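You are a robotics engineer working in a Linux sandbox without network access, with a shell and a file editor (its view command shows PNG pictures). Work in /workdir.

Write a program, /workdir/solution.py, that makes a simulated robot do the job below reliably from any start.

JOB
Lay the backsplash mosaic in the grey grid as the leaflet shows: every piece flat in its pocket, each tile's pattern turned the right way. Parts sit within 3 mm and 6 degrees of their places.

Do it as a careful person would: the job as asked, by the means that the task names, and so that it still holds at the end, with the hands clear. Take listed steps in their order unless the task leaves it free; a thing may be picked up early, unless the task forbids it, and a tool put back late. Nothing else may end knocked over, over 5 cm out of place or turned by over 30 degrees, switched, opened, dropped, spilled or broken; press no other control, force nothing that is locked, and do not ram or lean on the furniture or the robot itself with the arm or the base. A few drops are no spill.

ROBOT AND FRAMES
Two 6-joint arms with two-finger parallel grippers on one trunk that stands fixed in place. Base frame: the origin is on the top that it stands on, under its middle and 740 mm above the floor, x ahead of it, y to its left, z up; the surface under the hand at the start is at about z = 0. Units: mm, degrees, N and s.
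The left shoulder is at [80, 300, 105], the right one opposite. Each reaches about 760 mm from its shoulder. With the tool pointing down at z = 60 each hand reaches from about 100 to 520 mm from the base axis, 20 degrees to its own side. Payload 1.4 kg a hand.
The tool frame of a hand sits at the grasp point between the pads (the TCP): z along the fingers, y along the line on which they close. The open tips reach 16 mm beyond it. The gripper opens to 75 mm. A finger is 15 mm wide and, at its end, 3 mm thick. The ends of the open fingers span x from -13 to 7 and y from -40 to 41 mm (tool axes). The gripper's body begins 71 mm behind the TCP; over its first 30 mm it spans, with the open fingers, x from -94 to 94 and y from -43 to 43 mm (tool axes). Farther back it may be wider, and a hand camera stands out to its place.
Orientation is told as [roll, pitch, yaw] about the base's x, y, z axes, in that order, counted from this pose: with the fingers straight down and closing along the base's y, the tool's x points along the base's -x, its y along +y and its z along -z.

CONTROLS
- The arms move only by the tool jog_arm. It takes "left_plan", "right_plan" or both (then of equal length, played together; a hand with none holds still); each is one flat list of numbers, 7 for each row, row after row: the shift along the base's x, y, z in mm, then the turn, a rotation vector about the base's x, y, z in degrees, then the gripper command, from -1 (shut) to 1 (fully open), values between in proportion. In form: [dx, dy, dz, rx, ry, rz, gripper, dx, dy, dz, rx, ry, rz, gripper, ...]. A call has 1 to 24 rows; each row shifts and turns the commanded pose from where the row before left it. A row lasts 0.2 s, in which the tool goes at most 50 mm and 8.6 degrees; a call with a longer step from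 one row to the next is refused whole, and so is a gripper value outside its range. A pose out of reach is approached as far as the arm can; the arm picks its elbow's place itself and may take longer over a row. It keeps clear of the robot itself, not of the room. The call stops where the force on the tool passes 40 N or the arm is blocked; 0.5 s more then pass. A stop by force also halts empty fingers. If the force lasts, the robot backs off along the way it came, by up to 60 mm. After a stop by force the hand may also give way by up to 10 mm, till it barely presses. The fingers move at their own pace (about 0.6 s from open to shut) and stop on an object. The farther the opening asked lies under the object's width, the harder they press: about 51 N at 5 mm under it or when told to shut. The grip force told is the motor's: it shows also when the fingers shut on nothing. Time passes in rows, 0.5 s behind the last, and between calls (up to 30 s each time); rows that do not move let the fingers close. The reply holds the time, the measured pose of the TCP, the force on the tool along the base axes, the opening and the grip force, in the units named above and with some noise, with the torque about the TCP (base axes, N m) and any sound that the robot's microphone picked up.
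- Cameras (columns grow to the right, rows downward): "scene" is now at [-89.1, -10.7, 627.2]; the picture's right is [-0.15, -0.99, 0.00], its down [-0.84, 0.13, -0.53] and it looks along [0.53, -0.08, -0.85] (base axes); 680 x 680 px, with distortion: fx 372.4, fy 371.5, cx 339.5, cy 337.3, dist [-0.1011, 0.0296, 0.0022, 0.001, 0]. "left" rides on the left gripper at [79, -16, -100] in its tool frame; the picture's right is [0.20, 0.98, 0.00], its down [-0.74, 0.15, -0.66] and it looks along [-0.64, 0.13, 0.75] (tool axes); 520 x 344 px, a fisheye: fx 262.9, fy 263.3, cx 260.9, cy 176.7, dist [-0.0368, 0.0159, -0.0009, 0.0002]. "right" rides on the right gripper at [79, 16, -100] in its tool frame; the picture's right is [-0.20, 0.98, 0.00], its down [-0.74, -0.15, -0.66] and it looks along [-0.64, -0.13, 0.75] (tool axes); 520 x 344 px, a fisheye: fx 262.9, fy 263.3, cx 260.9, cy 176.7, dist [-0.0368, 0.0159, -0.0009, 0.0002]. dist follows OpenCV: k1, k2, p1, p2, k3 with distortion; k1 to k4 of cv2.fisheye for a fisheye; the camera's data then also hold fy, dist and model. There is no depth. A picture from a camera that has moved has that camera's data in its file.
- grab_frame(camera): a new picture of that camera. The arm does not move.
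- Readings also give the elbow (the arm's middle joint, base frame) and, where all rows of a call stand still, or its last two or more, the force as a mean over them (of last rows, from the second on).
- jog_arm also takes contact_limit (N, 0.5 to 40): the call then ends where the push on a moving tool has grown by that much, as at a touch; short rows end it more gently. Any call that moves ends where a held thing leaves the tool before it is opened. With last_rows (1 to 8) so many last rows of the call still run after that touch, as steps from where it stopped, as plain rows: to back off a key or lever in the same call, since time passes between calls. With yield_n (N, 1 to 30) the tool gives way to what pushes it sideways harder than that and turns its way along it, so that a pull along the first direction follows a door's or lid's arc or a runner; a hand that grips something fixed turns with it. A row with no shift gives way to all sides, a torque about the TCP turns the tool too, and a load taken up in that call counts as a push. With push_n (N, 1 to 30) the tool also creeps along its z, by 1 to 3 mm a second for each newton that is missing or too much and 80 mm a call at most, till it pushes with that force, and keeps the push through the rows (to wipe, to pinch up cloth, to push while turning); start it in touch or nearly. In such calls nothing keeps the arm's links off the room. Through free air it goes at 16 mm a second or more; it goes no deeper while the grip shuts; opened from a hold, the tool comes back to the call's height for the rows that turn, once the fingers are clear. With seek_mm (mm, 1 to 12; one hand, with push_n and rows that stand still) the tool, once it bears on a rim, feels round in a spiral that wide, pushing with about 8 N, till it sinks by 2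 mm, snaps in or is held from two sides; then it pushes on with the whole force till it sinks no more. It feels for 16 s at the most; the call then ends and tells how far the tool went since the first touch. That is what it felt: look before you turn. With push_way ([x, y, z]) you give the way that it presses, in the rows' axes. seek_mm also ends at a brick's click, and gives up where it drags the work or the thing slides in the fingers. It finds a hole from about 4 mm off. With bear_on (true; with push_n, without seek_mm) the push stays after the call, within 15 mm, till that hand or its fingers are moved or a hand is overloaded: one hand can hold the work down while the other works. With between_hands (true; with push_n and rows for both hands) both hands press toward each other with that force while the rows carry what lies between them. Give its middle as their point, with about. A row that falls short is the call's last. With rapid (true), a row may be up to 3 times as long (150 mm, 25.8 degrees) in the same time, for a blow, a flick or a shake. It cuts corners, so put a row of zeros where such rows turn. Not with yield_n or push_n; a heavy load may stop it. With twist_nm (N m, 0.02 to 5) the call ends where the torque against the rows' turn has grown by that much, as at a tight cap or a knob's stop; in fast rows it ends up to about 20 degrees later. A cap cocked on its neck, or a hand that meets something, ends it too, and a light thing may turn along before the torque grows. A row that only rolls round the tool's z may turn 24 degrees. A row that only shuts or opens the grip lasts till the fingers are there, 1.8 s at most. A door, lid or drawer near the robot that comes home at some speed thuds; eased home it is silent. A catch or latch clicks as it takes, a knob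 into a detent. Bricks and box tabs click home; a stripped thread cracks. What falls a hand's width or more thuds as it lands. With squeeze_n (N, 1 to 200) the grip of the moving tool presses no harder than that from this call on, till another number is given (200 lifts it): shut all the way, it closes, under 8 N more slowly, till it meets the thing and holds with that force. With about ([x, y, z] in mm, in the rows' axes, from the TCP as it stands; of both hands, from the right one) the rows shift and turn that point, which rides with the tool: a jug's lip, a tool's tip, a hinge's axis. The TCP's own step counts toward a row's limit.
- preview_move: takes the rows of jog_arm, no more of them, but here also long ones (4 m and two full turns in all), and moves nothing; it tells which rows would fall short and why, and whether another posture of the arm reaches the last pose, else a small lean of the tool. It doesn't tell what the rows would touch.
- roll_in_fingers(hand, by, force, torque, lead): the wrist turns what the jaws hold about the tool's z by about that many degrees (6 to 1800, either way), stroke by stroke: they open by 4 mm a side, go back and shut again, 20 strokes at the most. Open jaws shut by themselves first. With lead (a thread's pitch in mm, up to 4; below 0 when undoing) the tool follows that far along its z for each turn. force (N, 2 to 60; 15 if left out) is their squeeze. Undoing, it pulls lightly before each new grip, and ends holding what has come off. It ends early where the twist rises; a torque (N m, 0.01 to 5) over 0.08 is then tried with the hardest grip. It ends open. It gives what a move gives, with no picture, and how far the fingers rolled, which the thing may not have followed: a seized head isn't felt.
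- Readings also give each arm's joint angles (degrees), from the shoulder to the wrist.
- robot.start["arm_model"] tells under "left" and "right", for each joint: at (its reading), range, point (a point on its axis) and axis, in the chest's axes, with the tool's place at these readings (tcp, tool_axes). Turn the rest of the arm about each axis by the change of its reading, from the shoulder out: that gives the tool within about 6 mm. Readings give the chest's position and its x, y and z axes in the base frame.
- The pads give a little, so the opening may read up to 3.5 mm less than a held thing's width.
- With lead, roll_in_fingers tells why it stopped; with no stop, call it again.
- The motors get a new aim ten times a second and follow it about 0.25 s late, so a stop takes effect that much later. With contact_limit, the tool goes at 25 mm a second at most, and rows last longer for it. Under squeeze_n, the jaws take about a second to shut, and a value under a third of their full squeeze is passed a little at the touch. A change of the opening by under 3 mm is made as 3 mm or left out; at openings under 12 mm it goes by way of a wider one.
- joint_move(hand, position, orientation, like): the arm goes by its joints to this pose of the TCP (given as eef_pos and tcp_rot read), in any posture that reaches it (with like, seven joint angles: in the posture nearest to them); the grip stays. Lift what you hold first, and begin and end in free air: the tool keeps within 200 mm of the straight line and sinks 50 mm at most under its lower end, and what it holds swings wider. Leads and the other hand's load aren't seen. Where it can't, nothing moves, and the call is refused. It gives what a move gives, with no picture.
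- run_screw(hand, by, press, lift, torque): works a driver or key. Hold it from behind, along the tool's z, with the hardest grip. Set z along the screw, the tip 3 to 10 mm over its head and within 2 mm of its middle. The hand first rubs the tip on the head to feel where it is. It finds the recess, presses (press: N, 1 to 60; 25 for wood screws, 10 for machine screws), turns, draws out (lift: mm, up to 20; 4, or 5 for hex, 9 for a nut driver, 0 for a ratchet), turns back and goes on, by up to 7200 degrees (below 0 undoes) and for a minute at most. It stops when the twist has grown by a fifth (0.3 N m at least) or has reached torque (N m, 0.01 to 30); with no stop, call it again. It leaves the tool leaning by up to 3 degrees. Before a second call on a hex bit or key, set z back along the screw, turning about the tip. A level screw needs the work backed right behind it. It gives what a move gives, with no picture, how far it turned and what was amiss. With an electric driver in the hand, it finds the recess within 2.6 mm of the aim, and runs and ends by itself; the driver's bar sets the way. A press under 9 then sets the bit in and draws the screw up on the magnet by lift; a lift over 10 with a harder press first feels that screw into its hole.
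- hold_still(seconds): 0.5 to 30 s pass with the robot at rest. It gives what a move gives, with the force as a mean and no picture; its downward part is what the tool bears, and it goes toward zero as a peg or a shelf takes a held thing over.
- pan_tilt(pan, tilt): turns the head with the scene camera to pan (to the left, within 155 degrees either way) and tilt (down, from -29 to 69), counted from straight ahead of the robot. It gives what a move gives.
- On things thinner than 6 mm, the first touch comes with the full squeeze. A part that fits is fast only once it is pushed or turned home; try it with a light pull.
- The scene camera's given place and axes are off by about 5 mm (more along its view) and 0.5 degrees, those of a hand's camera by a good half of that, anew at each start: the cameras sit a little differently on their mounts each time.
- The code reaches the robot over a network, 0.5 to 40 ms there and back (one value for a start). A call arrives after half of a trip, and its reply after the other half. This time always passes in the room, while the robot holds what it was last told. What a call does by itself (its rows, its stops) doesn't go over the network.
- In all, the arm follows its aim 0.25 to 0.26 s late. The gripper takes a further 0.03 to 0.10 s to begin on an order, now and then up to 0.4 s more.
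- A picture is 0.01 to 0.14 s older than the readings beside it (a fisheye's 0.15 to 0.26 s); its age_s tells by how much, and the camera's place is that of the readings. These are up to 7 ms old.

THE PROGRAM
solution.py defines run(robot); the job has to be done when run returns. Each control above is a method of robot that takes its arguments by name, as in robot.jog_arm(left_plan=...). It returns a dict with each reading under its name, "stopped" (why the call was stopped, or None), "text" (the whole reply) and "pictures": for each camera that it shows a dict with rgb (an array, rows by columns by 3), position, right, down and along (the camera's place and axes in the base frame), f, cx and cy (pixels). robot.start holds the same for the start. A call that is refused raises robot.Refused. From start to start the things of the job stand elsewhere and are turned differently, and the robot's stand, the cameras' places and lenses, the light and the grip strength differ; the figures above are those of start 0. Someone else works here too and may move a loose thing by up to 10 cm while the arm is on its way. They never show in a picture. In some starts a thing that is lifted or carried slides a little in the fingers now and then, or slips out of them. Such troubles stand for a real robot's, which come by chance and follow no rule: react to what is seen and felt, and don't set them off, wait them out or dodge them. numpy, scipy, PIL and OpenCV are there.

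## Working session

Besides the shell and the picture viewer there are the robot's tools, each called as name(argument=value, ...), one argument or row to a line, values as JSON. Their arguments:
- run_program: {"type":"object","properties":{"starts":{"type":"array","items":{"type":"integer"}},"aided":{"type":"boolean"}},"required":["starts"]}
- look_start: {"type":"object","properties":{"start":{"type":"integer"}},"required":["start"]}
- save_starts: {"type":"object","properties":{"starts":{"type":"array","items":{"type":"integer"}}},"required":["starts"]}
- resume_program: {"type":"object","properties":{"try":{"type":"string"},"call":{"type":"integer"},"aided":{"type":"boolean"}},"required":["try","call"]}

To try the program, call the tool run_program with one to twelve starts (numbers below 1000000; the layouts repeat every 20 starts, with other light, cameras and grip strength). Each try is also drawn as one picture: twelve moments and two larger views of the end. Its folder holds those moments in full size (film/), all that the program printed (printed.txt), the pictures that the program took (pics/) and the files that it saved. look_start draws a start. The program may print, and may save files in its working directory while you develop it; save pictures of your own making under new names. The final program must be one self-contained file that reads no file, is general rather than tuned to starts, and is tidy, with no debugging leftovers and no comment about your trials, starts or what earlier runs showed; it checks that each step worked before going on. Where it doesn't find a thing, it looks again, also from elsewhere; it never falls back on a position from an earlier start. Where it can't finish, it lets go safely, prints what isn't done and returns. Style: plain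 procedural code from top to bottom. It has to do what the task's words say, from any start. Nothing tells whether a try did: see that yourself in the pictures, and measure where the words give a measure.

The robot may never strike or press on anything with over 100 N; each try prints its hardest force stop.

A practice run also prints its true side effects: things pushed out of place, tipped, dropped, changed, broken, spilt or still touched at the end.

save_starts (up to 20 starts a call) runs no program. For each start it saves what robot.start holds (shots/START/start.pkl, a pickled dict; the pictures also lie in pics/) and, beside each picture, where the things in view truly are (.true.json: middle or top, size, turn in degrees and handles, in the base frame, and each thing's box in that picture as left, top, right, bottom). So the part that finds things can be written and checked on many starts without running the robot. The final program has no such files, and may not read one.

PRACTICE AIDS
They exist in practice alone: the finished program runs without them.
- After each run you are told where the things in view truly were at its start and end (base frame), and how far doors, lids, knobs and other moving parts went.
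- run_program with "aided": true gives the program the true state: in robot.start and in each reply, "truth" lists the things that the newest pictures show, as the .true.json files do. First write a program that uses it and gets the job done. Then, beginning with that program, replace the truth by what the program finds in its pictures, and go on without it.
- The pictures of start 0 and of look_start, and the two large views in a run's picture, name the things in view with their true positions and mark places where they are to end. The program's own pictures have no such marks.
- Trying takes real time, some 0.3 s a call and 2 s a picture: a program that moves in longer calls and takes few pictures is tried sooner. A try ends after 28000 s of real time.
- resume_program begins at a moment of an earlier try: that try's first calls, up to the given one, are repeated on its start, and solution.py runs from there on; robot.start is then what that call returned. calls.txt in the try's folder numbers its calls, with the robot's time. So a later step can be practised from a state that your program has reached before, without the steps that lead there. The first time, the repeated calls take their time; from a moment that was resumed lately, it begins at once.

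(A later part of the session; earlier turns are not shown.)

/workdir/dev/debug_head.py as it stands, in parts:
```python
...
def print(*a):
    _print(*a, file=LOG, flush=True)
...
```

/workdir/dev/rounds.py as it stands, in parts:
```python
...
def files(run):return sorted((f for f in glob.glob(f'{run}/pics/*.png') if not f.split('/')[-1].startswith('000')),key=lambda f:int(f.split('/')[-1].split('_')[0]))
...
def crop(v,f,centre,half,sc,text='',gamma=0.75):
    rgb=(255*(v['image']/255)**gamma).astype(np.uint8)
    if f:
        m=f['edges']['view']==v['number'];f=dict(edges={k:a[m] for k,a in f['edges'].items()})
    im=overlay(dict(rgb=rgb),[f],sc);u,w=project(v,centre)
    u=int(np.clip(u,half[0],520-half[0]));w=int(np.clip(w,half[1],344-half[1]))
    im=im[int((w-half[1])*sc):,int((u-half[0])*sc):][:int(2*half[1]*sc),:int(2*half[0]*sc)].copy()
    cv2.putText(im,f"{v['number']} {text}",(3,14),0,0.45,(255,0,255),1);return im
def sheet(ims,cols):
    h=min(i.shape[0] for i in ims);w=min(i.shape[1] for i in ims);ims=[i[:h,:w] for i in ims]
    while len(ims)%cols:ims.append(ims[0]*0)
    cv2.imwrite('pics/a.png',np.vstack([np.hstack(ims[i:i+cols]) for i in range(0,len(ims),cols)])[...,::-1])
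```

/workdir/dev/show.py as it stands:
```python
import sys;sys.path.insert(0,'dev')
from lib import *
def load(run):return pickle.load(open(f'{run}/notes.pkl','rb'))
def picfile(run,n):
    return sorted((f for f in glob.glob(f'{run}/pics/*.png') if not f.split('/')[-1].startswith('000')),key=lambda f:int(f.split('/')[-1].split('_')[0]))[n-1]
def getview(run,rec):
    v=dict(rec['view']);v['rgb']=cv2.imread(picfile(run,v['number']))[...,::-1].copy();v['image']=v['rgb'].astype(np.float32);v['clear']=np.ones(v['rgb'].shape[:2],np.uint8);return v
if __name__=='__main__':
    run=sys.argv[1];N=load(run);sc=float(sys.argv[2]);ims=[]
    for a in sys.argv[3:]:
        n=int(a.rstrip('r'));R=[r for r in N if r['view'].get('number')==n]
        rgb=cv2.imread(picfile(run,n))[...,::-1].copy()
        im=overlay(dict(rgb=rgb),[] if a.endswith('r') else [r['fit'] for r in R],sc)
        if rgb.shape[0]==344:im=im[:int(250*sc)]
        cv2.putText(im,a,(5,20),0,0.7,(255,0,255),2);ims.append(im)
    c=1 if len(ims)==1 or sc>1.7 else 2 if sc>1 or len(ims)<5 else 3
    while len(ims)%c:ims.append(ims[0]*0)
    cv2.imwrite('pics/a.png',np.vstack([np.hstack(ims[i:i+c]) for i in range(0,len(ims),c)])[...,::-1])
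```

```bash
cd /workdir; for s in 26 29; do echo == $s; grep -v "settle\|  #[0-9]\|survey" runs/014_start$s/log.txt | sed 's/np.float64//g; s/  */ /g; s/True/T/g; s/False/F/g' | awk '/^short piece/{p=1} p' | grep -v "servo\|hand \|faults \[0.[04], 0.[04], 0.[04]\]" | cut -c1-170 | head -70; done
```

```text
== 26
short piece at (0, 114) ('left', 0, 0, 5.2) [292. 230.] t 778.7 # 117
 locate short 0.76 0.98 [ 0.58 -0.72 0.58 -0.2 0.67 -0.28] 34.6 0.98 34.0
 faults [(0.2)]
 close 0.99 [-0.48 0.99 0.04 0.03 0.08 0.03] [292.69 230.2 34.02] 0.3
 slid? 0.91 [ 1.51 -0.58 -3.13 -0.07 1.48 -0.4 ]
 examine short 0.99 [ 0.13 0.57 0.04 -2.24 0.06 -0.13] [291.96 -0.37 31.04] 2.2 [124, 125, 126] [T, T, T]
 SEAT short 0.09 [ 0.11 -0.02] [ 0.43 -0.19 0.29 -0.33]
short piece at (0, -114) ('right', 0, 0, 2.6) [ 287. -454.] t 832.5 # 126
 locate short 0.84 1.0 [ 3.14 -5.92 1.47 -0.09 0.95 2.81] 35.5 1.0 34.0
 faults [(0.0)]
 close 1.0 [-0.28 -0.01 0.06 -0. -0.05 -0.03] [ 290.46 -460.08 34.08] 0.1
 examine short 1.0 [ 2.14 0.12 1.85 -1.23 -1.51 0.27] [ 292.99 -228.8 32.85] 1.9 [132, 133, 134] [T, T, T]
 SEAT short 1.86 [ 2.53 -0.18] [ 0.02 -0.32 4.04 3.7 ]
short piece at (0, -114) ('right', 0, 0, 6.2) [ 293. -229.] t 873.0 # 134
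 close 1.0 [ 0.25 -0.2 0.01 0. -0.03 0.01] [ 293.24 -229.01 32.86] 2.0
 examine short 0.99 [-0.48 0.48 -0.08 -1.1 0. -0.18] [ 290.37 -228.45 30.92] 1.1 [139, 140, 141] [T, T, T]
 SEAT short 0.36 [-0.49 0.19] [ 0.07 -0.23 0.09 -0.22]
long piece at (88, 0) ('right', 0, 0, 6.0) [ 289. -508.] t 1010.8 # 151
 locate long 0.83 1.0 [ 0.88 -2.71 1.12 0.23 0.21 0.01] 35.1 1.0 34.1
 faults [(0.0)]
 close 1.0 [ 0.2 0.49 0.08 -0.02 -0.02 -0.13] [ 290.74 -510.29 34.15] 0.2
 slid? 0.7 [-0.09 0.46 0.02 -0.03 0.09 0.35]
 examine long 0.94 [ 0.08 -0.39 -0.04 -0.03 -0.58 0.18] [ 379.42 -115.7 30.96] 0.6 [157, 158, 159] [T, T, T]
 SEAT long 0.3 [-0.4 -0.23] [ 0.09 -0.07 0. -0.16]
long piece at (-88, 0) ('left', 0, 0, 3.7) [290. 278.] t 1075.2 # 159
 locate long 0.84 1.0 [ 1.9 2.26 0.56 -0.19 0.4 -0.26] 34.6 1.0 34.0
 faults [(0.0)]
 close 1.0 [ 0.44 -0.18 0.08 -0.01 -0.23 0.21] [292.75 280.03 34.08] 0.1
 examine long 0.99 [ 0.03 -0.28 0.23 0. -0.34 -0.08] [ 203.37 -114.83 31.23] 0.3 [167, 168, 169] [T, T, T]
 SEAT long 0.2 [-0.28 -0.12] [0.27 0.17 0.28 0.18]
corner piece at (88, 114) ('left', -7, 0, 16.2) [426. 76.] t 1126.3 # 169 offset None
 locate corner 0.86 1.0 [ -2.74 -1.47 1.34 -0.42 0.08 -15.07] 32.3 1.0 31.0
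 close 0.98 [-0.34 0.17 0.01 -0.12 0.02 0.39] [423.15 74.08 31.01] 0.2
 ROUND placed [178, 179, 180, 181, 182] None [379.83 -1.31]
corner piece at (88, -114) ('right', 0, 90, 11.0) [ 418. -333.] t 1201.6 # 182 offset None
 locate corner 0.88 0.81 [-2.68 1.43 1.23 -0.19 -0.05 -0.87] 32.2 0.81 31.0
 close 0.83 [-0.23 0.03 0. -0.02 -0. -0.37] [ 415.07 -331.27 31.01] 0.0
 ROUND placed [188, 189, 190, 191, 192] None [ 378.85 -229.31]
corner piece at (-88, 114) ('left', 0, 0, 8.6) [426. 154.] t 1269.4 # 192 offset None
 locate corner 0.79 0.99 [ -2.69 0.44 1.14 -0.05 0.12 -15.05] 32.1 0.99 31.0
 close 1.0 [-0.1 -0.59 0.01 -0.06 0. -0. ] [423.35 153.49 31.01] 0.1
 ROUND placed [198, 199, 200, 201, 202] None [203.83 -0.55]
corner piece at (-88, -114) ('right', 7, 270, 5.5) [ 448. -375.] t 1344.1 # 202 offset None
 locate corner 0.81 1.0 [-0.17 1.86 2.69 -0.03 -0.33 3.97] 33.7 0.98 31.0
 close 0.99 [-1.29 0.25 0.01 -0.11 0.03 0.1 ] [ 445.94 -374.21 31.02] 0.1
 ROUND placed [208, 209, 210, 211] None [ 202.85 -228.55]
corner piece at (88, 114) ('right', -7, 180, 14.1) [380. -1.] t 1399.1 # 211 offset [-1.85 -2.71 0. ]
 close 1.0 [-0.51 0.2 0. 0.01 0. 0.01] [379.32 -1.11 35. ] 0.0
 ROUND placed [216, 217, 218, 219, 220] None [379.83 -1.31]
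corner piece at (88, -114) ('right', 0, 90, 10.4) [ 379. -229.] t 1445.2 # 220 offset [-2.9 -3.02 0. ]
 close 0.98 [ 0.47 -0.42 0. 0. 0. -0.11] [ 379.32 -229.72 35. ] 0.0
 ROUND placed [227, 228, 229, 230, 231] None [ 378.85 -229.31]
corner piece at (-88, 114) ('right', 0, 0, 10.5) [204. -1.] t 1497.7 # 231 offset [-2.33 -3.06 0. ]
 close 0.83 [ 0.26 -0. 0. 0. 0. -0.03] [204.08 -0.55 35. ] 0.0
 ROUND placed [242, 243, 244, 245, 246] None [203.83 -0.55]
corner piece at (-88, -114) ('right', 7, 270, 13.9) [ 203. -229.] t 1567.4 # 246 offset [-3.13 -1.01 0. ]
 close 1.0 [ 0.42 -0. 0. 0. 0. -0.02] [ 203.27 -228.55 35. ] 0.0
 ROUND placed [251, 252, 253, 254] None [ 202.85 -228.55]
corner piece at (88, 114) ('right', -7, 90, 14.2) [380. -1.] t 1613.0 # 254 offset [ 1.15 -2.32 0. ]
 close 0.4 [ 0.59 -0.3 0. -0. 0. -0.04] [380.42 -1.61 35. ] 0.0
 ROUND placed [256, 257, 258, 259, 260] None [379.83 -1.31]
corner piece at (88, -114) ('right', 0, 90, 10.4) [ 379. -229.] t 1647.2 # 260 offset [3.01 0.56 0. ]
 close 0.26 [ 0.25 -0.51 0. -0. -0. -0.03] [ 379.1 -229.82 35. ] 0.0
 ROUND placed [262, 263, 264, 265, 266] None [ 378.85 -229.31]
corner piece at (-88, 114) ('right', 0, 0, 10.5) [204. -1.] t 1676.9 # 266 offset [ 2.34 -1.88 0. ]
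 close 0.83 [ 0.27 -0. 0. 0. 0. -0.04] [204.1 -0.55 35. ] 0.0
 ROUND placed [271, 272, 273, 274, 275] None [203.83 -0.55]
corner piece at (-88, -114) ('right', 7, 270, 13.9) [ 203. -229.] t 1729.1 # 275 offset [-1.85 -2.49 0. ]
 close 0.3 [ 0.84 -0. 0. 0. 0. -0.04] [ 203.69 -228.56 35. ] 0.0
 STOP None [] [ 2.88 2.18 -1.39 1.24 1.56 5.36] [ 200.96 -233.9 65.79] 74.9 [1.0, 0.5, 0.2]
== 29
short piece at (0, 114) ('left', 0, 0, 5.0) [297. 283.] t 755.0 # 112
 locate short 0.83 1.0 [ 0.72 -0.21 -0.8 0.1 -0.36 -0.24] 33.2 0.99 34.0
 faults [(0.2)]
 close 0.98 [-0.04 0.19 0.02 0.01 -0.22 0. ] [297.22 283.23 33.99] 0.2
 examine short 0.98 [-0.36 -0.04 0.08 -1.25 0.05 0.05] [295.81 52.32 31.08] 1.3 [119, 120, 121] [T, T, T]
 SEAT short 0.27 [-0.37 -0.37] [ 0.32 -0.03 0.2 -0.14]
short piece at (0, -114) ('right', 0, 0, 2.5) [ 292. -401.] t 813.7 # 121
 locate short 0.79 1.0 [ 4.21 -5.52 -0.66 -0.13 0.37 0.01] 33.3 1.0 33.9
 faults [(0.2)]
 close 0.95 [-0.52 -0.71 0.03 0. -0.01 -0.17] [ 295.29 -406.96 33.91] 0.4
 examine short 1.0 [ 0.51 0.12 -0.21 -0.47 0.05 -0.01] [ 295.84 -175.52 30.79] 0.5 [128, 129, 130] [T, T, T]
 SEAT short 0.36 [ 0.5 -0. ] [-0.08 -0.21 -0.22 -0.35]
long piece at (88, 0) ('right', 0, 0, 5.3) [ 294. -449.] t 856.2 # 130
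 locate long 0.81 1.0 [-0.8 -7.62 -0.93 0.17 -0.6 -0.08] 33.1 1.0 34.0
 faults [(0.0)]
 close 0.92 [ 0.01 -0.28 0.03 0.02 -0.25 -0.06] [ 293.11 -456.6 34.02] 0.4
 examine long 0.96 [ 0.15 0.33 0.01 0.07 -0.83 0.17] [383.9 -61.63 31.01] 0.8 [137, 138, 139] [T, T, T]
 SEAT long 0.31 [ 0.35 -0.37] [ 0. -0.23 0.25 0.02]
long piece at (-88, 0) ('left', 0, 0, 2.7) [294. 331.] t 917.4 # 139
 locate long 0.85 1.0 [ 4.36 2.02 -0.51 -0.16 -0.35 -0.22] 33.5 1.0 34.0
 faults [(0.0)]
 close 0.98 [-0.39 0.12 0.04 -0.03 -0.38 0.11] [298.25 333.37 34.04] 0.5
 slid? 0.98 [ 3.25 -0.96 2.47 0.01 7.02 -0.2 ]
 examine long 0.91 [-0.29 0.18 -0.07 0.07 -3.48 -0.09] [207.46 -61.13 30.93] 3.5 [146, 147, 148] [T, T, T]
 SEAT long 0.36 [ 0.2 -0.62] [ 0.29 -0.68 0.6 -0.37]
corner piece at (88, 114) ('left', -7, 270, 13.4) [437. 20.] t 970.6 # 148 offset None
 locate corner 0.84 0.98 [ -4.19 0.69 0.14 -0.26 0.23 -10.32] 31.1 1.0 31.0
 close 0.81 [-0.05 0.4 -0.01 -0.09 -0.01 -0.28] [432.85 21.09 30.99] 0.1
 ROUND placed [154, 155, 156, 157, 158] None [384.17 52.04]
corner piece at (88, -114) ('right', 0, 90, 8.4) [ 412. -240.] t 1045.7 # 158 offset None
 locate corner 0.9 0.81 [ 1.34 -0.96 0.77 -0.13 0.1 -0.78] 31.8 0.81 31.0
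 close 0.85 [-0.12 0.14 0. -0.02 0. 0.12] [ 413.77 -240.65 31. ] 0.0
 ROUND placed [164, 165, 166, 167] None [ 383.33 -175.96]
corner piece at (-88, 114) ('left', 0, 90, 5.8) [414. 147.] t 1096.8 # 167 offset None
 locate corner 0.89 0.95 [ 0.87 0.27 -0.45 -0.29 0.41 15.44] 30.5 0.94 31.0
 close 0.94 [-0.24 -0.09 0. -0.05 0.03 0.42] [414.28 146.89 31. ] 0.1
 ROUND placed [173, 174, 175, 176, 177] None [208.17 52.69]
corner piece at (-88, -114) ('right', 0, 90, 3.2) [ 430. -410.] t 1162.4 # 177 offset None
 locate corner 0.57 0.24 [-75.61 -15.77 0.07 -0. 0.04 29.38] 31.1 0.31 31.0
 locate corner 0.31 0.19 [-63.76 53.61 1.17 -0.03 0.14 -14.51] 32.2 0.19 31.0
 locate corner 0.29 0.36 [-49.6 58.34 2.73 -0.15 0.09 2.89] 33.7 0.39 31.0
 examine corner 0.65 [-76.66 -16.73 1.04 -18.38 -3.84 -17.18] [ 353.09 -427.14 32.04] 18.7 [179, 180, 181] [F, T, F]
 examine corner 0.75 [-1.14 -0.92 -0.21 17.27 0.56 -7.76] [ 351.95 -428.06 31.82] 1.7 [182, 183, 184] [F, T, F]
corner piece at (-88, -114) ('right', 0, 0, 3.0) [ 352. -428.] t 1203.0 # 184 offset None
 close 0.83 [ 0.23 0.61 -0. 0.02 0.04 0.51] [ 352.18 -427.44 31.82] 1.7
 ROUND placed [189, 190, 191, 192, 193] None [ 207.33 -175.31]
corner piece at (88, 114) ('left', 0, 180, 11.3) [384. 52.] t 1269.0 # 193 offset [2.88 1.21 0. ]
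 close 0.81 [-0. -0.03 0. 0. 0. 0.03] [384.17 52. 35. ] 0.0
 ROUND placed [198, 199, 200, 201, 202] None [384.17 52.04]
corner piece at (88, -114) ('right', 0, 90, 10.6) [ 383. -176.] t 1335.0 # 202 offset [ 0.76 -2.71 0. ]
 close 1.0 [ 0. 0.57 0. -0. -0. 0. ] [ 383.33 -175.39 35. ] 0.0
 ROUND placed [207, 208, 209, 210, 211] None [ 383.33 -175.96]
corner piece at (-88, 114) ('left', 0, 90, 10.5) [208. 53.] t 1390.1 # 211 offset [ 0.61 -2.63 0. ]
 close 1.0 [-0. -0.41 0. 0. 0. 0.04] [208.17 52.28 35. ] 0.0
 ROUND placed [216, 217, 218, 219, 220] None [208.17 52.69]
corner piece at (-88, -114) ('right', 0, 0, 11.5) [ 207. -175.] t 1448.4 # 220 offset [0.68 3.17 0. ]
 close 0.83 [ 0.76 -0. 0. 0. 0. -0.05] [ 208.09 -175.31 35. ] 0.0
 ROUND placed [225, 226, 227, 228, 229] None [ 207.33 -175.31]
corner piece at (88, 114) ('left', 0, 180, 11.3) [384. 52.] t 1507.7 # 229 offset [-0.59 -2.61 0. ]
 close 0.7 [ 0. 0.35 -0. -0. 0. 0. ] [384.17 52.39 35. ] 0.0
 ROUND placed [234, 235, 236, 237] None [384.17 52.04]
corner piece at (88, -114) ('right', 0, 90, 10.6) [ 383. -176.] t 1573.4 # 237 offset [3.15 2.53 0. ]
 close 1.0 [ 0. 0.68 0. -0. 0. -0.03] [ 383.33 -175.28 35. ] 0.0
 ROUND placed [243, 244, 245, 246, 247] None [ 383.33 -175.96]
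corner piece at (-88, 114) ('left', 0, 90, 10.5) [208. 53.] t 1634.6 # 247 offset [ 0.15 -3.22 0. ]
 close 0.2 [-0. -0.03 0. 0. 0. 0. ] [208.17 52.66 35. ] 0.0
 ROUND placed [249, 250, 251, 252, 253] None [208.17 52.69]
corner piece at (-88, -114) ('right', 0, 0, 11.5) [ 207. -175.] t 1680.9 # 253 offset [ 0.6 -2.55 0. ]
 close 0.26 [-0.15 0. -0. -0. -0. 0.01] [ 207.18 -175.31 35. ] 0.0
 ROUND placed [255, 256, 257, 258, 259] None [ 207.33 -175.31]
```

```bash
cd /workdir; for s in 26 29 31 32; do echo == $s; grep -c "FALLEN" runs/014_start$s/log.txt; grep "STOP\|REFUSED\|PUT BACK\|NO PLAN\|FALLEN\|preview\|rubbed\|empty" runs/014_start$s/log.txt | cut -c1-140 | head -20; grep ROUND runs/014_start$s/log.txt | cut -c1-170; done; cat dev/rounds.py; cat dev/debug*.py | head -120
```

```text
== 26
0
   preview ('right', 7, 90, 8.7) right hand would fall short: row 13 (row 13: the arm would meet the robot's body; short by 34.0 mm and 0.0 
   preview ('right', 14, 90, 9.1) right hand would fall short: row 13 (row 13: the arm would meet the robot's body; short by 14.0 mm and 0.0
   preview ('right', 0, 90, 10.7) right hand would fall short: row 12, 13 (row 12: the arm would meet the robot's body; short by 8.0 mm and 
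   STOP None ["right hand out of reach, approached as far as the arm can: row 11 (row 11: the arm would meet the robot's body; short by 1.0 
   STOP None ["right hand out of reach, approached as far as the arm can: row 11 (row 11: the arm would meet the robot's body; short by 1.0 
   STOP None ["right hand out of reach, approached as far as the arm can: row 8 (row 8: the arm would meet the robot's body; short by 1.0 mm
   STOP None [] [ 2.88  2.18 -1.39  1.24  1.56  5.36] [ 200.96 -233.9    65.79] 74.9 [1.0, 0.5, 0.2]
   PUT BACK
  ROUND placed [178, 179, 180, 181, 182] None [379.83  -1.31]
  ROUND placed [188, 189, 190, 191, 192] None [ 378.85 -229.31]
  ROUND placed [198, 199, 200, 201, 202] None [203.83  -0.55]
  ROUND placed [208, 209, 210, 211] None [ 202.85 -228.55]
  ROUND placed [216, 217, 218, 219, 220] None [379.83  -1.31]
  ROUND placed [227, 228, 229, 230, 231] None [ 378.85 -229.31]
  ROUND placed [242, 243, 244, 245, 246] None [203.83  -0.55]
  ROUND placed [251, 252, 253, 254] None [ 202.85 -228.55]
  ROUND placed [256, 257, 258, 259, 260] None [379.83  -1.31]
  ROUND placed [262, 263, 264, 265, 266] None [ 378.85 -229.31]
  ROUND placed [271, 272, 273, 274, 275] None [203.83  -0.55]
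  ROUND placed [277, 278, 279] None [ 202.85 -228.55]
  ROUND placed [284, 285, 286, 287, 288] None [380.88  -1.64]
  ROUND placed [290, 291, 292, 293, 294] None [ 378.85 -229.31]
  ROUND placed [299, 300, 301, 302, 303] None [203.83  -0.55]
  ROUND placed [305, 306, 307, 308] None [ 202.85 -228.55]
  ROUND placed [313, 314, 315, 316] None [379.83  -1.31]
  ROUND placed [318, 319, 320, 321, 322] None [ 378.85 -229.31]
== 29
0
   preview ('right', 7, 180, 9.0) right hand would fall short: row 13 (row 13: the arm would meet the robot's body; short by 24.0 mm and 0.0
   preview ('right', 0, 180, 10.6) right hand would fall short: row 13 (row 13: the arm would meet the robot's body; short by 40.0 mm and 0.
  ROUND placed [154, 155, 156, 157, 158] None [384.17  52.04]
  ROUND placed [164, 165, 166, 167] None [ 383.33 -175.96]
  ROUND placed [173, 174, 175, 176, 177] None [208.17  52.69]
  ROUND placed [189, 190, 191, 192, 193] None [ 207.33 -175.31]
  ROUND placed [198, 199, 200, 201, 202] None [384.17  52.04]
  ROUND placed [207, 208, 209, 210, 211] None [ 383.33 -175.96]
  ROUND placed [216, 217, 218, 219, 220] None [208.17  52.69]
  ROUND placed [225, 226, 227, 228, 229] None [ 207.33 -175.31]
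  ROUND placed [234, 235, 236, 237] None [384.17  52.04]
  ROUND placed [243, 244, 245, 246, 247] None [ 383.33 -175.96]
  ROUND placed [249, 250, 251, 252, 253] None [208.17  52.69]
  ROUND placed [255, 256, 257, 258, 259] None [ 207.33 -175.31]
  ROUND placed [264, 265, 266, 267, 268] None [384.17  52.04]
  ROUND placed [273, 274, 275, 276, 277] None [ 383.33 -175.96]
  ROUND placed [279, 280, 281, 282, 283] None [208.17  52.69]
  ROUND placed [285, 286, 287, 288, 289] None [ 207.33 -175.31]
  ROUND placed [296, 297, 298, 299] None [384.17  52.04]
  ROUND placed [305, 306, 307, 308] None [ 383.33 -175.96]
== 31
1
   preview ('right', 7, 90, 8.2) right hand would fall short: row 13 (row 13: the arm would meet the robot's body; short by 13.0 mm and 0.0 
   STOP stopped in row 1 (right hand): the held thing left the tool; the commanded pose is now the [] [ 55.52   5.11  -3.76  -0.87  -1.3  -4
   FALLEN [ 170.63 -429.48   56.58] 0.0
   STOP None ["right hand out of reach, approached as far as the arm can: row 21 (row 21: the arm would meet the robot's body; short by 0.0 
   STOP None ["right hand out of reach, approached as far as the arm can: row 1 (row 1: the arm would meet the robot's body; short by 3.0 mm
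   PUT BACK
   STOP None ["right hand out of reach, approached as far as the arm can: row 4 (row 4: the arm would meet the robot's body; short by 1.0 mm
   STOP None ["right hand out of reach, approached as far as the arm can: row 1 (row 1: the arm would meet the robot's body; short by 2.0 mm
   STOP None ["right hand out of reach, approached as far as the arm can: row 1 (row 1: the arm would meet the robot's body; short by 3.0 mm
   PUT BACK
   PUT BACK
   STOP None ["right hand out of reach, approached as far as the arm can: row 10 (row 10: the arm would meet the robot's body; short by 0.0 
   STOP None ["right hand out of reach, approached as far as the arm can: row 1 (row 1: the arm would meet the robot's body; short by 1.0 mm
   STOP None ["right hand out of reach, approached as far as the arm can: row 1 (row 1: the arm would meet the robot's body; short by 2.0 mm
   PUT BACK
   PUT BACK
   STOP None ["right hand out of reach, approached as far as the arm can: row 3 (row 3: the arm would meet the robot's body; short by 0.0 mm
   STOP None ["right hand out of reach, approached as far as the arm can: row 1 (row 1: the arm would meet the robot's body; short by 2.0 mm
   STOP None ["right hand out of reach, approached as far as the arm can: row 1 (row 1: the arm would meet the robot's body; short by 2.0 mm
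  ROUND placed [178, 179, 180, 181, 182] None [366.02 -46.87]
  ROUND placed [188, 189, 190, 191, 192] None [ 364.55 -274.86]
  ROUND placed [201, 202, 203, 204, 205] None [190.02 -45.74]
  ROUND placed [214, 215, 216] None [ 188.55 -273.73]
  ROUND placed [222, 223, 224, 225, 226] None [366.02 -46.87]
  ROUND placed [235, 236, 237, 238, 239] None [ 364.55 -274.86]
  ROUND placed [248, 249, 250, 251, 252] None [190.02 -45.74]
  ROUND placed [261, 262] None [ 189.72 -273.74]
  ROUND placed [267, 268, 269, 270, 271] None [366.02 -46.87]
  ROUND placed [276, 277, 278, 279, 280] None [ 364.55 -274.86]
  ROUND placed [285, 286, 287, 288, 289] None [189.51 -44.77]
  ROUND placed [294, 295] None [ 189.78 -273.74]
  ROUND placed [297, 298, 299, 300] None [366.02 -46.87]
  ROUND placed [305, 306, 307, 308, 309] None [ 364.55 -274.86]
  ROUND placed [314, 315, 316, 317, 318] None [188.95 -44.54]
  ROUND placed [323, 324] None [ 189.35 -273.74]
  ROUND placed [326, 327, 328, 329, 330] None [366.02 -46.87]
  ROUND placed [335, 336, 337, 338, 339] None [ 364.55 -274.86]
== 32
0
   PUT BACK
   PUT BACK
   PUT BACK
NO PLAN
NO PLAN
NO PLAN
   PUT BACK
NO PLAN
   STOP None ["right hand out of reach, approached as far as the arm can: row 10 (row 10: the arm would meet the robot's body; short by 1.0 
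NO PLAN
   PUT BACK
NO PLAN
NO PLAN
NO PLAN
NO PLAN
   PUT BACK
  ROUND placed [156, 157, 158, 159, 160] None [427.17  -1.13]
  ROUND placed [166, 167, 168, 169, 170] None [ 427.21 -229.13]
  ROUND placed [216, 217, 218, 219, 220] None [ 251.21 -229.16]
  ROUND placed [225, 226, 227, 228, 229] None [ 427.21 -229.13]
  ROUND placed [234, 235, 236, 237] None [ 251.21 -229.16]
  ROUND placed [242, 243, 244, 245, 246] None [ 427.21 -230.15]
  ROUND placed [248, 249, 250, 251, 252] None [ 251.21 -229.16]
  ROUND placed [257, 258, 259, 260, 261] None [ 427.21 -230.49]
  ROUND placed [263, 264, 265, 266, 267] None [ 251.21 -229.16]
  ROUND placed [273, 274, 275, 276, 277] None [ 427.21 -230.69]
# recorded multi-view sets
import sys;sys.path.insert(0,'dev')
from show import *
from functools import lru_cache
RUNS=sorted(glob.glob('runs/012_*'))
@lru_cache(None)
def files(run):return sorted((f for f in glob.glob(f'{run}/pics/*.png') if not f.split('/')[-1].startswith('000')),key=lambda f:int(f.split('/')[-1].split('_')[0]))
def mk(run,v,arm,gap=None):
    v=dict(v);v['rgb']=cv2.imread(files(run)[v['number']-1])[...,::-1].copy();v['image']=v['rgb'].astype(np.float32);v['clear']=np.ones(v['rgb'].shape[:2],np.uint8)
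    mask_hand(v,arm['mount'],arm['gap'] if gap is None else gap);return v
def rounds(want,runs=None):
    for run in runs or RUNS:
        for r in load(run):
            if r['tag']=='round' and r['views'] and want(r['label'],r['things'][r['index']]['kind']):
                th=[dict(t) for t in r['things']];p=th.pop(r['index'])
                yield dict(run=run,label=r['label'],kind=p['kind'],pose=r['start'],things=th,views=[mk(run,v,r['arm'],75) for v in r['views']],name=f"{run[-2:]}:{r['views'][0]['number']}")
def fit(views,things,kind,pose,cov,reaches):
    f=align_things(views,things+[dict(kind=kind,pose=pose)],[len(things)],pose[:3,3],cov,reaches)
    return (f['motion']@pose,f['share'],f) if f else (pose,0,None)
def crop(v,f,centre,half,sc,text='',gamma=0.75):
    rgb=(255*(v['image']/255)**gamma).astype(np.uint8)
    if f:
        m=f['edges']['view']==v['number'];f=dict(edges={k:a[m] for k,a in f['edges'].items()})
    im=overlay(dict(rgb=rgb),[f],sc);u,w=project(v,centre)
    u=int(np.clip(u,half[0],520-half[0]));w=int(np.clip(w,half[1],344-half[1]))
    im=im[int((w-half[1])*sc):,int((u-half[0])*sc):][:int(2*half[1]*sc),:int(2*half[0]*sc)].copy()
    cv2.putText(im,f"{v['number']} {text}",(3,14),0,0.45,(255,0,255),1);return im
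def sheet(ims,cols):
    h=min(i.shape[0] for i in ims);w=min(i.shape[1] for i in ims);ims=[i[:h,:w] for i in ims]
    while len(ims)%cols:ims.append(ims[0]*0)
    cv2.imwrite('pics/a.png',np.vstack([np.hstack(ims[i:i+cols]) for i in range(0,len(ims),cols)])[...,::-1])

import pickle, sys, time, traceback
np.set_printoptions(precision=2, suppress=True, linewidth=190)
NOTES, JOGS, JOB, ATTEMPTS = [], [], {}, 7
def setup_test(job):
    pass
def begin_notes(job):
    JOB['job'] = job; job['time'] = 0
def drop_test(job, arm, plan):
    share = DROPS.pop(0) if DROPS else None
    if share is None:
        return True
    path = route(job, arm, standing_on(plan['piece'], plan['end'], CARRY)); n = min(len(path) - 1, max(1, int(share * len(path))))
    print('   TEST DROP', share)
    jog(job, arm, path[:n], 0); arm['opening'] = SIZE[plan['piece']['kind']][1] + 12; jog(job, arm, path[n:n + 3], 0)
    set_fingers(job, arm, 0); set_fingers(job, arm, 0)
    return False
def note(tag, view, fit, job=None, arm=None, start=None):
    views = [{k: v for k, v in view.items() if k not in ('rgb', 'image', 'clear')} for view in (view if isinstance(view, list) else [view])]
    view = views[0]
    rec = dict(tag=tag, view=view, views=views, fit=fit, start=start, caller=sys._getframe(2).f_code.co_name)
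    if job:
        rec['things'] = [dict(kind=t['kind'], pose=t['pose'], pocket=bool(t.get('pocket'))) for t in job['things']]
    if arm:
        rec['arm'] = {k: v for k, v in arm.items() if k in ('name', 'q', 'play', 'gap', 'mount', 'errors')}
    if fit:
        rec['fit'] = dict(fit, edges={k: v.astype(np.float32) for k, v in fit['edges'].items() if k in ('pixels', 'normal', 'offset', 'rest', 'strength', 'view', 'trust')})
    NOTES.append(rec)
    if tag in ('grid', 'mount', 'head'):
        print('     #%d' % view.get('number', -1), tag, fit and (round(float(fit['share']), 2), fit['count']), fit and fit['x'])
def note_jog(arm, before, part, reply, arrived):
    arm['force'] = reply[arm['name'] + '_ft_force']; JOB['job']['time'] = reply['time_s']
    JOGS.append(dict(arm=arm['name'], before=before, aim0=arm['aim'], aims=np.array(part), q=arm['q'], gap=arm['gap'], opening=arm['opening'], force=arm['force'], t=reply['time_s'], held=bool(arm['held']), stopped=reply['stopped']))
    if not arrived:
        print('   STOP', str(reply['stopped'])[:90], [l[:150] for l in reply['text'].splitlines() if 'out of reach' in l], part[-1] - arm['q'], tool_pose(arm)[:3, 3], arm['gap'], arm['force'])
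    for line in reply['text'].splitlines():
        if 'sound' in line.lower() or 'heard' in line.lower():
            print('   SOUND', line[:200])
def note_settle(arm, q, way, error):
    JOGS[-1].update(goal=q, way=way, error=error, bias=arm['bias'])
    print('      settle', error, arm['bias'])
_run = run
_print = print
LOG = open('log.txt', 'w')
def print(*a):
    _print(*a, file=LOG, flush=True)
def run(robot):
    t = time.time(); c = time.process_time()
    try:
        _run(robot)
    except SystemExit:
        pass
    except Exception:
        print(traceback.format_exc()); _print(traceback.format_exc()[-600:])
    _print('real', round(time.time() - t), 'cpu', round(time.process_time() - c), 'empty', [i for i, p in enumerate(JOB['job'].get('pockets', [])) if not p['piece'] and not SKIP(i)])
    pickle.dump(NOTES, open('notes.pkl', 'wb')); pickle.dump(JOGS, open('jogs.pkl', 'wb'))
```

```bash
cd /workdir; for s in 32; do echo == $s; grep -v "  #[0-9]\|survey" runs/014_start$s/log.txt | sed 's/np.float64//g; s/  */ /g; s/True/T/g; s/False/F/g' | awk '/^corner piece at \(-88, 114/{p=1} p' | cut -c1-150 | head -90; done
```

```text
== 32
corner piece at (-88, 114) ('left', -7, 90, 7.8) [485. 150.] t 1159.5 # 170 offset None
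 locate corner 0.89 0.95 [-1.55 0.73 0.54 0.01 0.5 4.71] 31.5 0.95 31.0
 close 1.0 [ 0.45 0.52 0.02 -0. -0. 0.53] [483.83 151.73 31.02] 0.0
 settle [ 0.51 -0.47 -0.37 0.06 -0.04 -0.14] [-0.02 -0.23 0.12 -0.15 0.15 -0.08]
 hand T 0.7 [ 0.85 -0.03 0. 0.01 -0.3 -0. ] gap 15.0
 hand F 0.63 [ 0.02 0.02 -0.01 -0.01 -0.17 0. ] gap 15.0
 settle [-0.35 1.31 -0.16 0.26 0.26 0.17] [ 0.01 -0.16 0.04 -0.15 0.17 -0.11]
 settle [ 0.15 -0.68 -0.51 0.16 0.16 0.19] [-0.03 -0.14 0.03 -0.02 0.13 -0.08]
 settle [ 0.54 -0.57 0.17 0.05 -0.01 -0.19] [-0.03 0.03 -0.15 0.09 0.12 0.02]
 hand F 0.53 [-0.03 -0. -0.01 -0.01 -0.26 0. ] gap 15.0
 hand T 0.88 [-0.07 -0.01 -0.01 -0. -0.44 0. ] gap 15.0
 hand F 0.8 [-0.01 -0. -0.01 -0.01 -0.39 0. ] gap 15.0
 settle [-0.28 0.04 -0.35 -0.25 -0.15 -0.05] [-0.03 0.13 -0.31 0.17 0.12 -0.08]
 hand F 0.46 [ 0.1 0. -0. 0. -0.08 -0. ] gap 15.0
 hand T 0.66 [ 0.02 -0.01 -0.01 -0.01 -0.36 0.01] gap 15.0
 hand F 0.64 [ 0.01 0.01 -0.01 -0.01 -0.26 0. ] gap 15.0
 settle [-0.69 0.75 -0.29 0.03 0.14 0.27] [-0.02 0.02 -0.15 0.01 0.12 -0.09]
 settle [-0.49 0.16 -0.62 -0.07 -0.05 0.19] [-0.03 -0.03 -0.06 -0. 0.09 0.02]
 hand F 0.39 [ 0.04 -0. -0. -0. -0.11 0. ] gap 15.0
 PUT BACK
 examine corner 0.76 [-2.39 -0.94 0.84 -1.75 3.02 -1.49] [481.44 150.79 31.86] 3.5 [182, 183, 184] [T, F, F]
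corner piece at (-88, 114) ('left', -7, 0, 7.7) [481. 151.] t 1233.6 # 184 offset None
 close 0.9 [-0.39 -0.89 0.02 -0.01 -0.06 0.17] [481.05 149.9 31.87] 3.5
 settle [ 0.65 -0.58 -0.38 -0.26 0.12 -0.05] [-0. -0.09 0.11 -0.15 0.11 0.14]
 settle [ 0.56 -0.28 0.46 0.09 0.02 -0.03] [-0.03 0.01 -0.03 -0.1 -0.01 0.11]
 hand T 0.8 [ 1.29 -0. 0.01 -0. -0.29 0. ] gap 15.0
 hand F 0.6 [ 0.01 0. -0. -0. -0.24 0. ] gap 15.0
 settle [ 0.6 0.2 -0.5 0.07 0.02 -0.18] [-0.01 0.11 -0.23 0.04 0.03 0.11]
 settle [ 0.2 0.21 1.53 -0.23 -0.18 -0.05] [-0.04 0.16 -0.25 0.05 0.02 0. ]
 settle [-0.56 0.21 -0.98 0.17 -0. -0.09] [-0.05 -0.02 -0.18 0.02 0.04 -0.04]
 hand F 0.4 [ 0.03 0. -0. -0. -0.09 0. ] gap 15.0
 hand T 0.72 [-0.02 -0.03 -0. 0.01 -0.38 -0. ] gap 15.0
 hand F 0.68 [-0.01 -0.01 -0.01 0.01 -0.25 -0. ] gap 15.0
 settle [-0.02 0.34 0.02 0.24 -0.04 0.02] [-0. 0.02 -0.12 -0.01 0.08 -0.03]
 hand F 0.43 [ 0.01 0. -0. -0. -0.12 0. ] gap 15.0
 hand T 0.61 [ 0.06 0.01 -0. -0. -0.16 0. ] gap 15.0
 hand F 0.56 [-0.04 0. -0.01 -0. -0.25 0. ] gap 15.0
 settle [-0.19 -0.09 -0.53 -0.03 0.01 0.01] [ 0.01 0.06 -0.17 0.08 0.15 -0.02]
 hand F 0.41 [-0.05 0. -0. 0. -0.08 -0. ] gap 15.0
 PUT BACK
 examine corner 0.81 [ 0.54 -1.37 -0.6 2. -4.13 4.12] [481.59 148.53 31.27] 1.2 [195, 196, 197] [T, T, T]
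corner piece at (-88, 114) ('left', -7, 90, 7.7) [482. 149.] t 1302.5 # 197 offset None
 close 0.96 [ 0.04 0.21 0.01 0.1 0.09 -1.69] [481.63 148.74 31.28] 1.1
 settle [-0.02 0.45 -0.72 -0.07 0.22 0.29] [ 0.02 0.06 -0.12 0.02 0.14 -0. ]
 hand T 0.76 [ 0.53 -0.02 -0. -0.01 -0.41 0. ] gap 15.0
 hand F 0.74 [ 0.04 0.04 -0.01 -0.04 -0.15 0.01] gap 15.0
 settle [-0.01 1.43 0.05 -0.18 0.09 0.13] [-0.02 0.13 -0.17 0.07 0.1 0.08]
 settle [-0.57 0.23 -0.03 0.02 0.08 0.02] [-0.1 -0.02 -0.01 -0.02 0.03 0.06]
 hand F 0.4 [ 0.07 -0. -0. -0. -0.09 0. ] gap 15.0
 hand T 0.82 [ 0.01 -0.02 -0.01 -0. -0.31 0. ] gap 15.0
 hand F 0.7 [-0.04 0. -0.01 -0. -0.34 0. ] gap 15.0
 settle [ 0.04 0.08 -0.31 0.14 0.04 -0.04] [-0.08 -0.05 0.03 -0. 0.01 0.1 ]
 hand F 0.47 [ 0.04 -0. -0. -0. -0.08 0. ] gap 15.0
 hand T 0.68 [ 0.01 0. -0. -0. -0.21 0. ] gap 15.0
 hand F 0.72 [-0.04 -0. -0.01 -0. -0.28 0. ] gap 15.0
 settle [-0.06 -0.7 0.43 0.2 -0.11 -0.05] [-0.08 0.01 -0.01 0.04 0.02 0.08]
 settle [-0.46 -0.68 0.36 -0.1 -0.2 -0.03] [-0.02 0.09 -0.17 0.16 0.1 0.11]
 settle [ 0.21 0.1 0.4 0. -0. 0.04] [ 0.07 0.04 -0.13 0.08 0.18 0.17]
 hand F 0.53 [ 0.04 -0. 0. -0. -0.02 0. ] gap 15.0
 PUT BACK
 examine corner 0.78 [-0.74 -0.44 0.68 -2.86 5.16 -1.83] [480.89 148.3 31.96] 4.8 [208, 209, 210] [T, F, F]
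corner piece at (-88, -114) ('right', 0, 90, 7.7) [ 461. -397.] t 1386.8 # 210 offset None
 locate corner 0.88 0.79 [ 2.81 -3.05 1.09 -0.16 0.1 -3.77] 32.1 0.77 31.0
 close 0.87 [ 0.15 0.49 0. 0. 0.02 -0.17] [ 464.16 -399.34 31. ] 0.0
 settle [ 0.4 0.57 -0.31 -0.16 0.07 -0.05] [-0.03 -0.07 -0.14 0.16 0.19 -0.07]
 hand T 0.96 [-0.42 0.02 -0.01 -0.01 -0.3 0. ] gap 15.0
 hand F 0.93 [-0.07 0.03 -0. -0.02 -0.23 0. ] gap 15.0
 settle [ 0.29 0.17 0.04 0.01 -0.16 -0.09] [ 0.03 -0.01 -0.21 0.19 0.26 0.01]
 hand F 0.9 [-0.13 -0. -0.01 0.01 -0.26 -0. ] gap 15.0
 servo [ 0.2 -0.07] [0.23 0.1 ] [5.12 5.11 5.15 5.13] 5
 ROUND placed [216, 217, 218, 219, 220] None [ 251.21 -229.16]
NO PLAN
corner piece at (88, -114) ('right', 0, 90, 314.9) [ 427. -229.] t 1436.0 # 220 offset [-2.81 3.23 0. ]
 close 1.0 [ 0. 0.21 0. -0. 0. -0.02] [ 427.21 -228.91 35. ] 0.0
 settle [-0.29 0.35 -1.21 0.09 0.08 -0.11] [ 0.04 -0.04 -0.19 0.15 0.27 0.06]
 settle [-0.2 0.45 -0.61 0.08 -0.01 -0.11] [ 0.04 -0.01 -0.14 0.08 0.23 0.1 ]
 hand T 0.98 [-0.35 -0.01 -0.01 0.03 0.04 -0.01] gap 14.7
 hand F 1.0 [-0.03 0. -0. 0.03 -0. -0.02] gap 14.7
 settle [ 0.14 -0.8 0.16 -0.13 0.17 0.19] [ 0.06 -0.01 -0.07 -0. 0.19 0.17]
 settle [-0.17 -0.1 1.09 0.07 -0.03 0. ] [ 0.03 0.04 -0.15 0.1 0.22 0.06]
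 settle [-0.36 -0.4 -0.12 0.07 0.07 0. ] [ 0.01 -0.03 -0.18 0.18 0.19 0.05]
 hand F 0.82 [-0.05 0. -0. 0.04 0. -0.02] gap 14.7
 servo [0.71 0.82] [0.72 0.82] [5.18 5.19 5.22 5.22] 5
 ROUND placed [225, 226, 227, 228, 229] None [ 427.21 -229.13]
NO PLAN
corner piece at (-88, -114) ('right', 0, 90, 315.2) [ 251. -229.] t 1491.3 # 229 offset [-2.53 -1.27 0. ]
 close 1.0 [ 0.86 0. 0. 0. 0. -0.01] [ 252.08 -229.16 35. ] 0.0
 settle [ 0.45 0.68 0.52 0.05 -0.28 0.17] [-0.03 -0.06 -0.13 0.18 0.15 0.01]
 settle [-0.52 -0.55 -0.32 0.16 0.11 -0.13] [ 0.04 -0.13 -0.14 0.14 0.16 0.01]
 hand T 0.91 [ 0.74 0.07 0.01 -0.04 -0.21 0. ] gap 14.7
```

```bash
cd /workdir; cat > dev/y1.py <<'E'
import sys;sys.path.insert(0,'dev')
from rounds import *
from collections import Counter
for run in sorted(glob.glob('runs/014_*')):
    n=0;c=Counter();seen=set()
    for r in load(run):
        for v in r['views']:
            if v['number'] in seen: continue
            seen.add(v['number'])
            T=v.get('truth') or []
            T=T.get('things',[]) if isinstance(T,dict) else T
            c[len(T)]+=1
            cs=[t for t in T if t['name'].startswith('corner')]
            if cs and v['number']>150: print(run,v['number'],[(t['centre'],t['tilt']) for t in cs])
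    print(run,c)
print([t['name'] for t in T])
E
python3 dev/y1.py | cut -c1-200 | head -60
```

```text
runs/014_start26 Counter({16: 321})
runs/014_start29 Counter({16: 307})
runs/014_start31 Counter({16: 338})
runs/014_start32 Counter({16: 276})
['blue tile', 'yellow tile', 'yellow tile', 'blue tile', 'green tile', 'red tile', 'red tile', 'green tile', 'blue tile', 'yellow tile', 'yellow tile', 'blue tile', 'long border strip', 'short border 
```

```bash
cd /workdir; cat dev/show.py; cat dev/lib.py | head -40; cat dev/x7.py; cat dev/x2.py
```

```text
import sys;sys.path.insert(0,'dev')
from lib import *
def load(run):return pickle.load(open(f'{run}/notes.pkl','rb'))
def picfile(run,n):
    return sorted((f for f in glob.glob(f'{run}/pics/*.png') if not f.split('/')[-1].startswith('000')),key=lambda f:int(f.split('/')[-1].split('_')[0]))[n-1]
def getview(run,rec):
    v=dict(rec['view']);v['rgb']=cv2.imread(picfile(run,v['number']))[...,::-1].copy();v['image']=v['rgb'].astype(np.float32);v['clear']=np.ones(v['rgb'].shape[:2],np.uint8);return v
if __name__=='__main__':
    run=sys.argv[1];N=load(run);sc=float(sys.argv[2]);ims=[]
    for a in sys.argv[3:]:
        n=int(a.rstrip('r'));R=[r for r in N if r['view'].get('number')==n]
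        rgb=cv2.imread(picfile(run,n))[...,::-1].copy()
        im=overlay(dict(rgb=rgb),[] if a.endswith('r') else [r['fit'] for r in R],sc)
        if rgb.shape[0]==344:im=im[:int(250*sc)]
        cv2.putText(im,a,(5,20),0,0.7,(255,0,255),2);ims.append(im)
    c=1 if len(ims)==1 or sc>1.7 else 2 if sc>1 or len(ims)<5 else 3
    while len(ims)%c:ims.append(ims[0]*0)
    cv2.imwrite('pics/a.png',np.vstack([np.hstack(ims[i:i+c]) for i in range(0,len(ims),c)])[...,::-1])
import glob,pickle,time,sys
def note(*a,**k):pass
note_jog=note_settle=begin_notes=note;OFFSETS=[];DROPS=[];SKIP=lambda i:False
_src=''.join(open(f).read() for f in sorted(glob.glob('/workdir/src/[a-y]_*.py')))
exec(compile(_src,'/tmp/all.py','exec'));open('/tmp/all.py','w').write(_src)
np.set_printoptions(precision=2,suppress=True,linewidth=170)
def overlay(view,fits,sc=2):
    im=cv2.resize(view['rgb'],None,fx=sc,fy=sc,interpolation=cv2.INTER_CUBIC)
    for f in fits:
        if not f:continue
        e=f['edges']
        for uv,n,o,r,st in zip(e['pixels'],e['normal'],e['offset'],e['rest'],e['strength']):
            q=(uv+n*(o-r)+0.5)*sc-0.5
            cv2.circle(im,tuple(np.round(q*16).astype(int).tolist()),14,(0,255,0) if abs(r)<0.5 and st>0 else (255,255,0) if abs(r)<1 and st>0 else (255,0,0),-1,cv2.LINE_AA,4)
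    return im
import sys;sys.path.insert(0,'dev')
from rounds import *
names=sys.argv[3:];half=int(sys.argv[1]);sc=float(sys.argv[2]);ims=[]
def wire(im,v,p,kind,o,sc):
    x,y,z=SIZE[kind];C=np.array([(i*x/2,j*y/2,-k*z) for k in(0,1) for i,j in((1,1),(-1,1),(-1,-1),(1,-1))])
    U=(project(v,apply(p,C))-o+0.5)*sc-0.5
    for a,b in[(i,(i+1)%4) for i in range(4)]+[(i,i+4) for i in range(4)]+[(4+i,4+(i+1)%4) for i in range(4)]:
        for t in np.linspace(0,1,9):cv2.circle(im,tuple(np.round((U[a]+t*(U[b]-U[a]))*16).astype(int).tolist()),12,(255,60,60) if b<4 else (60,255,60),-1,cv2.LINE_AA,4)
if __name__=='__main__':
  for c in rounds(lambda l,k:k in CORNERS,[r for r in RUNS if any(n[:2]==r[-2:] for n in names)]):
    if c['name'] in names:
        V=[v for v in c['views'] if v['located']]
        p=level_pose(np.r_[c['pose'][:2,3],round(c['pose'][2,3])],yaw_of(c['pose']))
        p,sh,f=fit(V,c['things'],'corner',p,spread(4,4,.01,.01,.01,8),(8,5,3,2,2));row=[]
        for v in V[:6]:
            im=crop(v,None,p[:3,3]-(0,0,8),(half,half),sc,c['name'],0.6);u,w=project(v,p[:3,3]-(0,0,8))
            wire(im,v,p,'corner',np.array([int(np.clip(u,half,520-half))-half,int(np.clip(w,half,344-half))-half]),sc);row.append(im)
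        ims+=row+[row[0]*0]*(6-len(row))
  sheet(ims,6)
import sys;sys.path.insert(0,'dev')
from rounds import *
names=sys.argv[3:];half=int(sys.argv[1]);sc=float(sys.argv[2]);ims=[]
for c in rounds(lambda l,k:k in CORNERS or k in STRIPS,[r for r in RUNS if any(n[:2]==r[-2:] for n in names)]):
    if c['name'] in names:
        row=[crop(v,None,c['pose'][:3,3]-(0,0,6),(half,half),sc,c['name'],0.6) for v in c['views'][:6]]
        ims+=row+[row[0]*0]*(6-len(row))
sheet(ims,6)
```

```bash
cd /workdir; cat > dev/y2.py <<'E'
# crops of in-hand / any cube fit notes: run half scale numbers...
import sys;sys.path.insert(0,'dev')
from rounds import *
run=sys.argv[1];half=int(sys.argv[2]);sc=float(sys.argv[3]);N=load(run);ims=[]
for a in sys.argv[4:]:
    n=int(a.rstrip('r'));R=[r for r in N if r['tag'] in('corner','toppled','round') and any(v['number']==n for v in r['views'])]
    if not R: continue
    r=R[-1];v=[v for v in r['views'] if v['number']==n][0];v=dict(v);v['rgb']=cv2.imread(files(run)[n-1])[...,::-1].copy();v['image']=v['rgb'].astype(np.float32)
    ims.append(crop(v,None if a.endswith('r') else r['fit'],r['start'][:3,3]-(0,0,6),(half,half),sc,'',0.7))
sheet(ims,int(1500/(2*half*sc)))
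E
python3 dev/y2.py runs/014_start32 45 4 171r 172r 173r 174r 175r 173 174 175
```

```text
(no output)
```

View /workdir/pics/a.png

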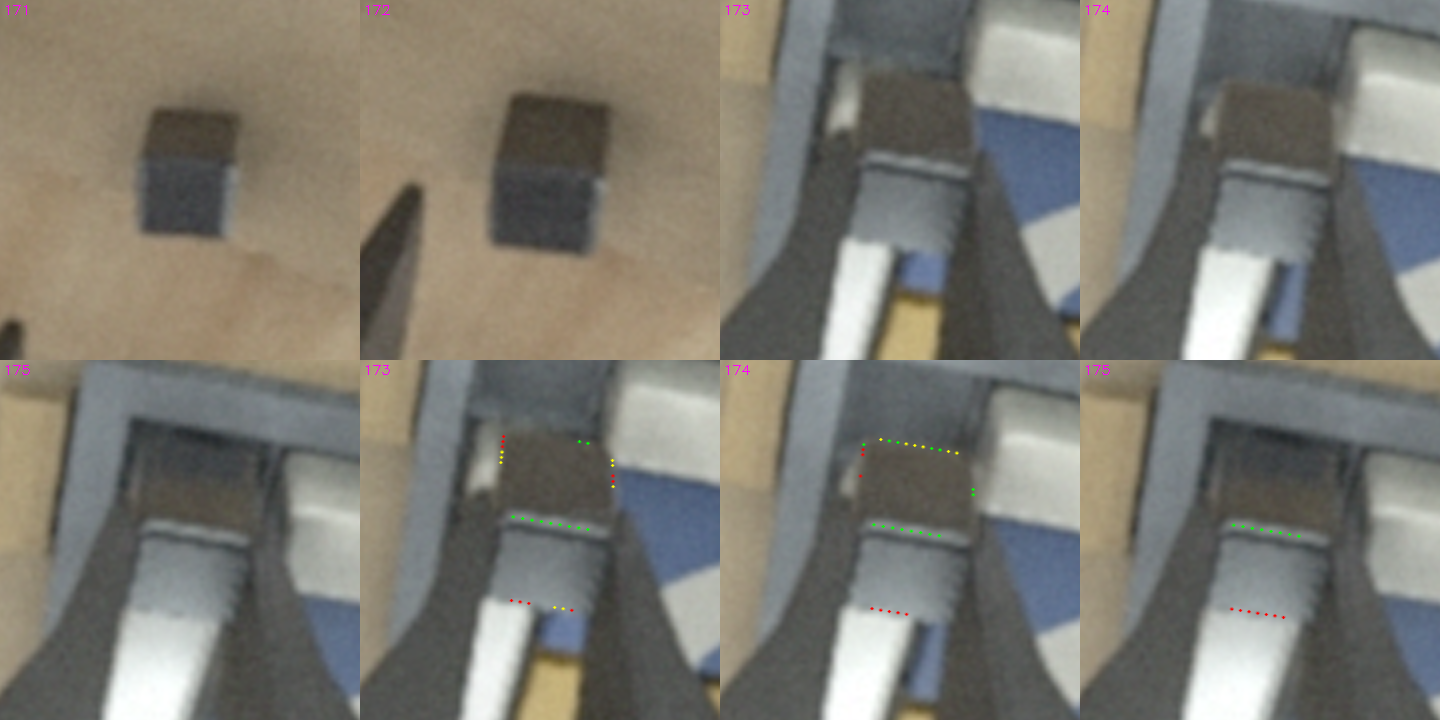

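```bash
cd /workdir; ls runs/014_start26 runs/014_start26/film | head -50; ls runs/014_start26/pics | tail -8; cat runs/014_start26/printed.txt | tail -30 | cut -c1-300
```

```text
runs/014_start26:
calls.txt
film
film.png
jogs.pkl
log.txt
notes.pkl
pics
printed.txt
solution.py

runs/014_start26/film:
00_0s.png
01_49s.png
02_106s.png
03_224s.png
04_349s.png
05_543s.png
06_750s.png
07_921s.png
08_1043s.png
09_1430s.png
10_1759s.png
11_2017s.png
987_right.json
987_right.png
989_right.json
989_right.png
996_right.json
996_right.png
999_right.json
999_right.png
real 2216 cpu 184 empty []
```

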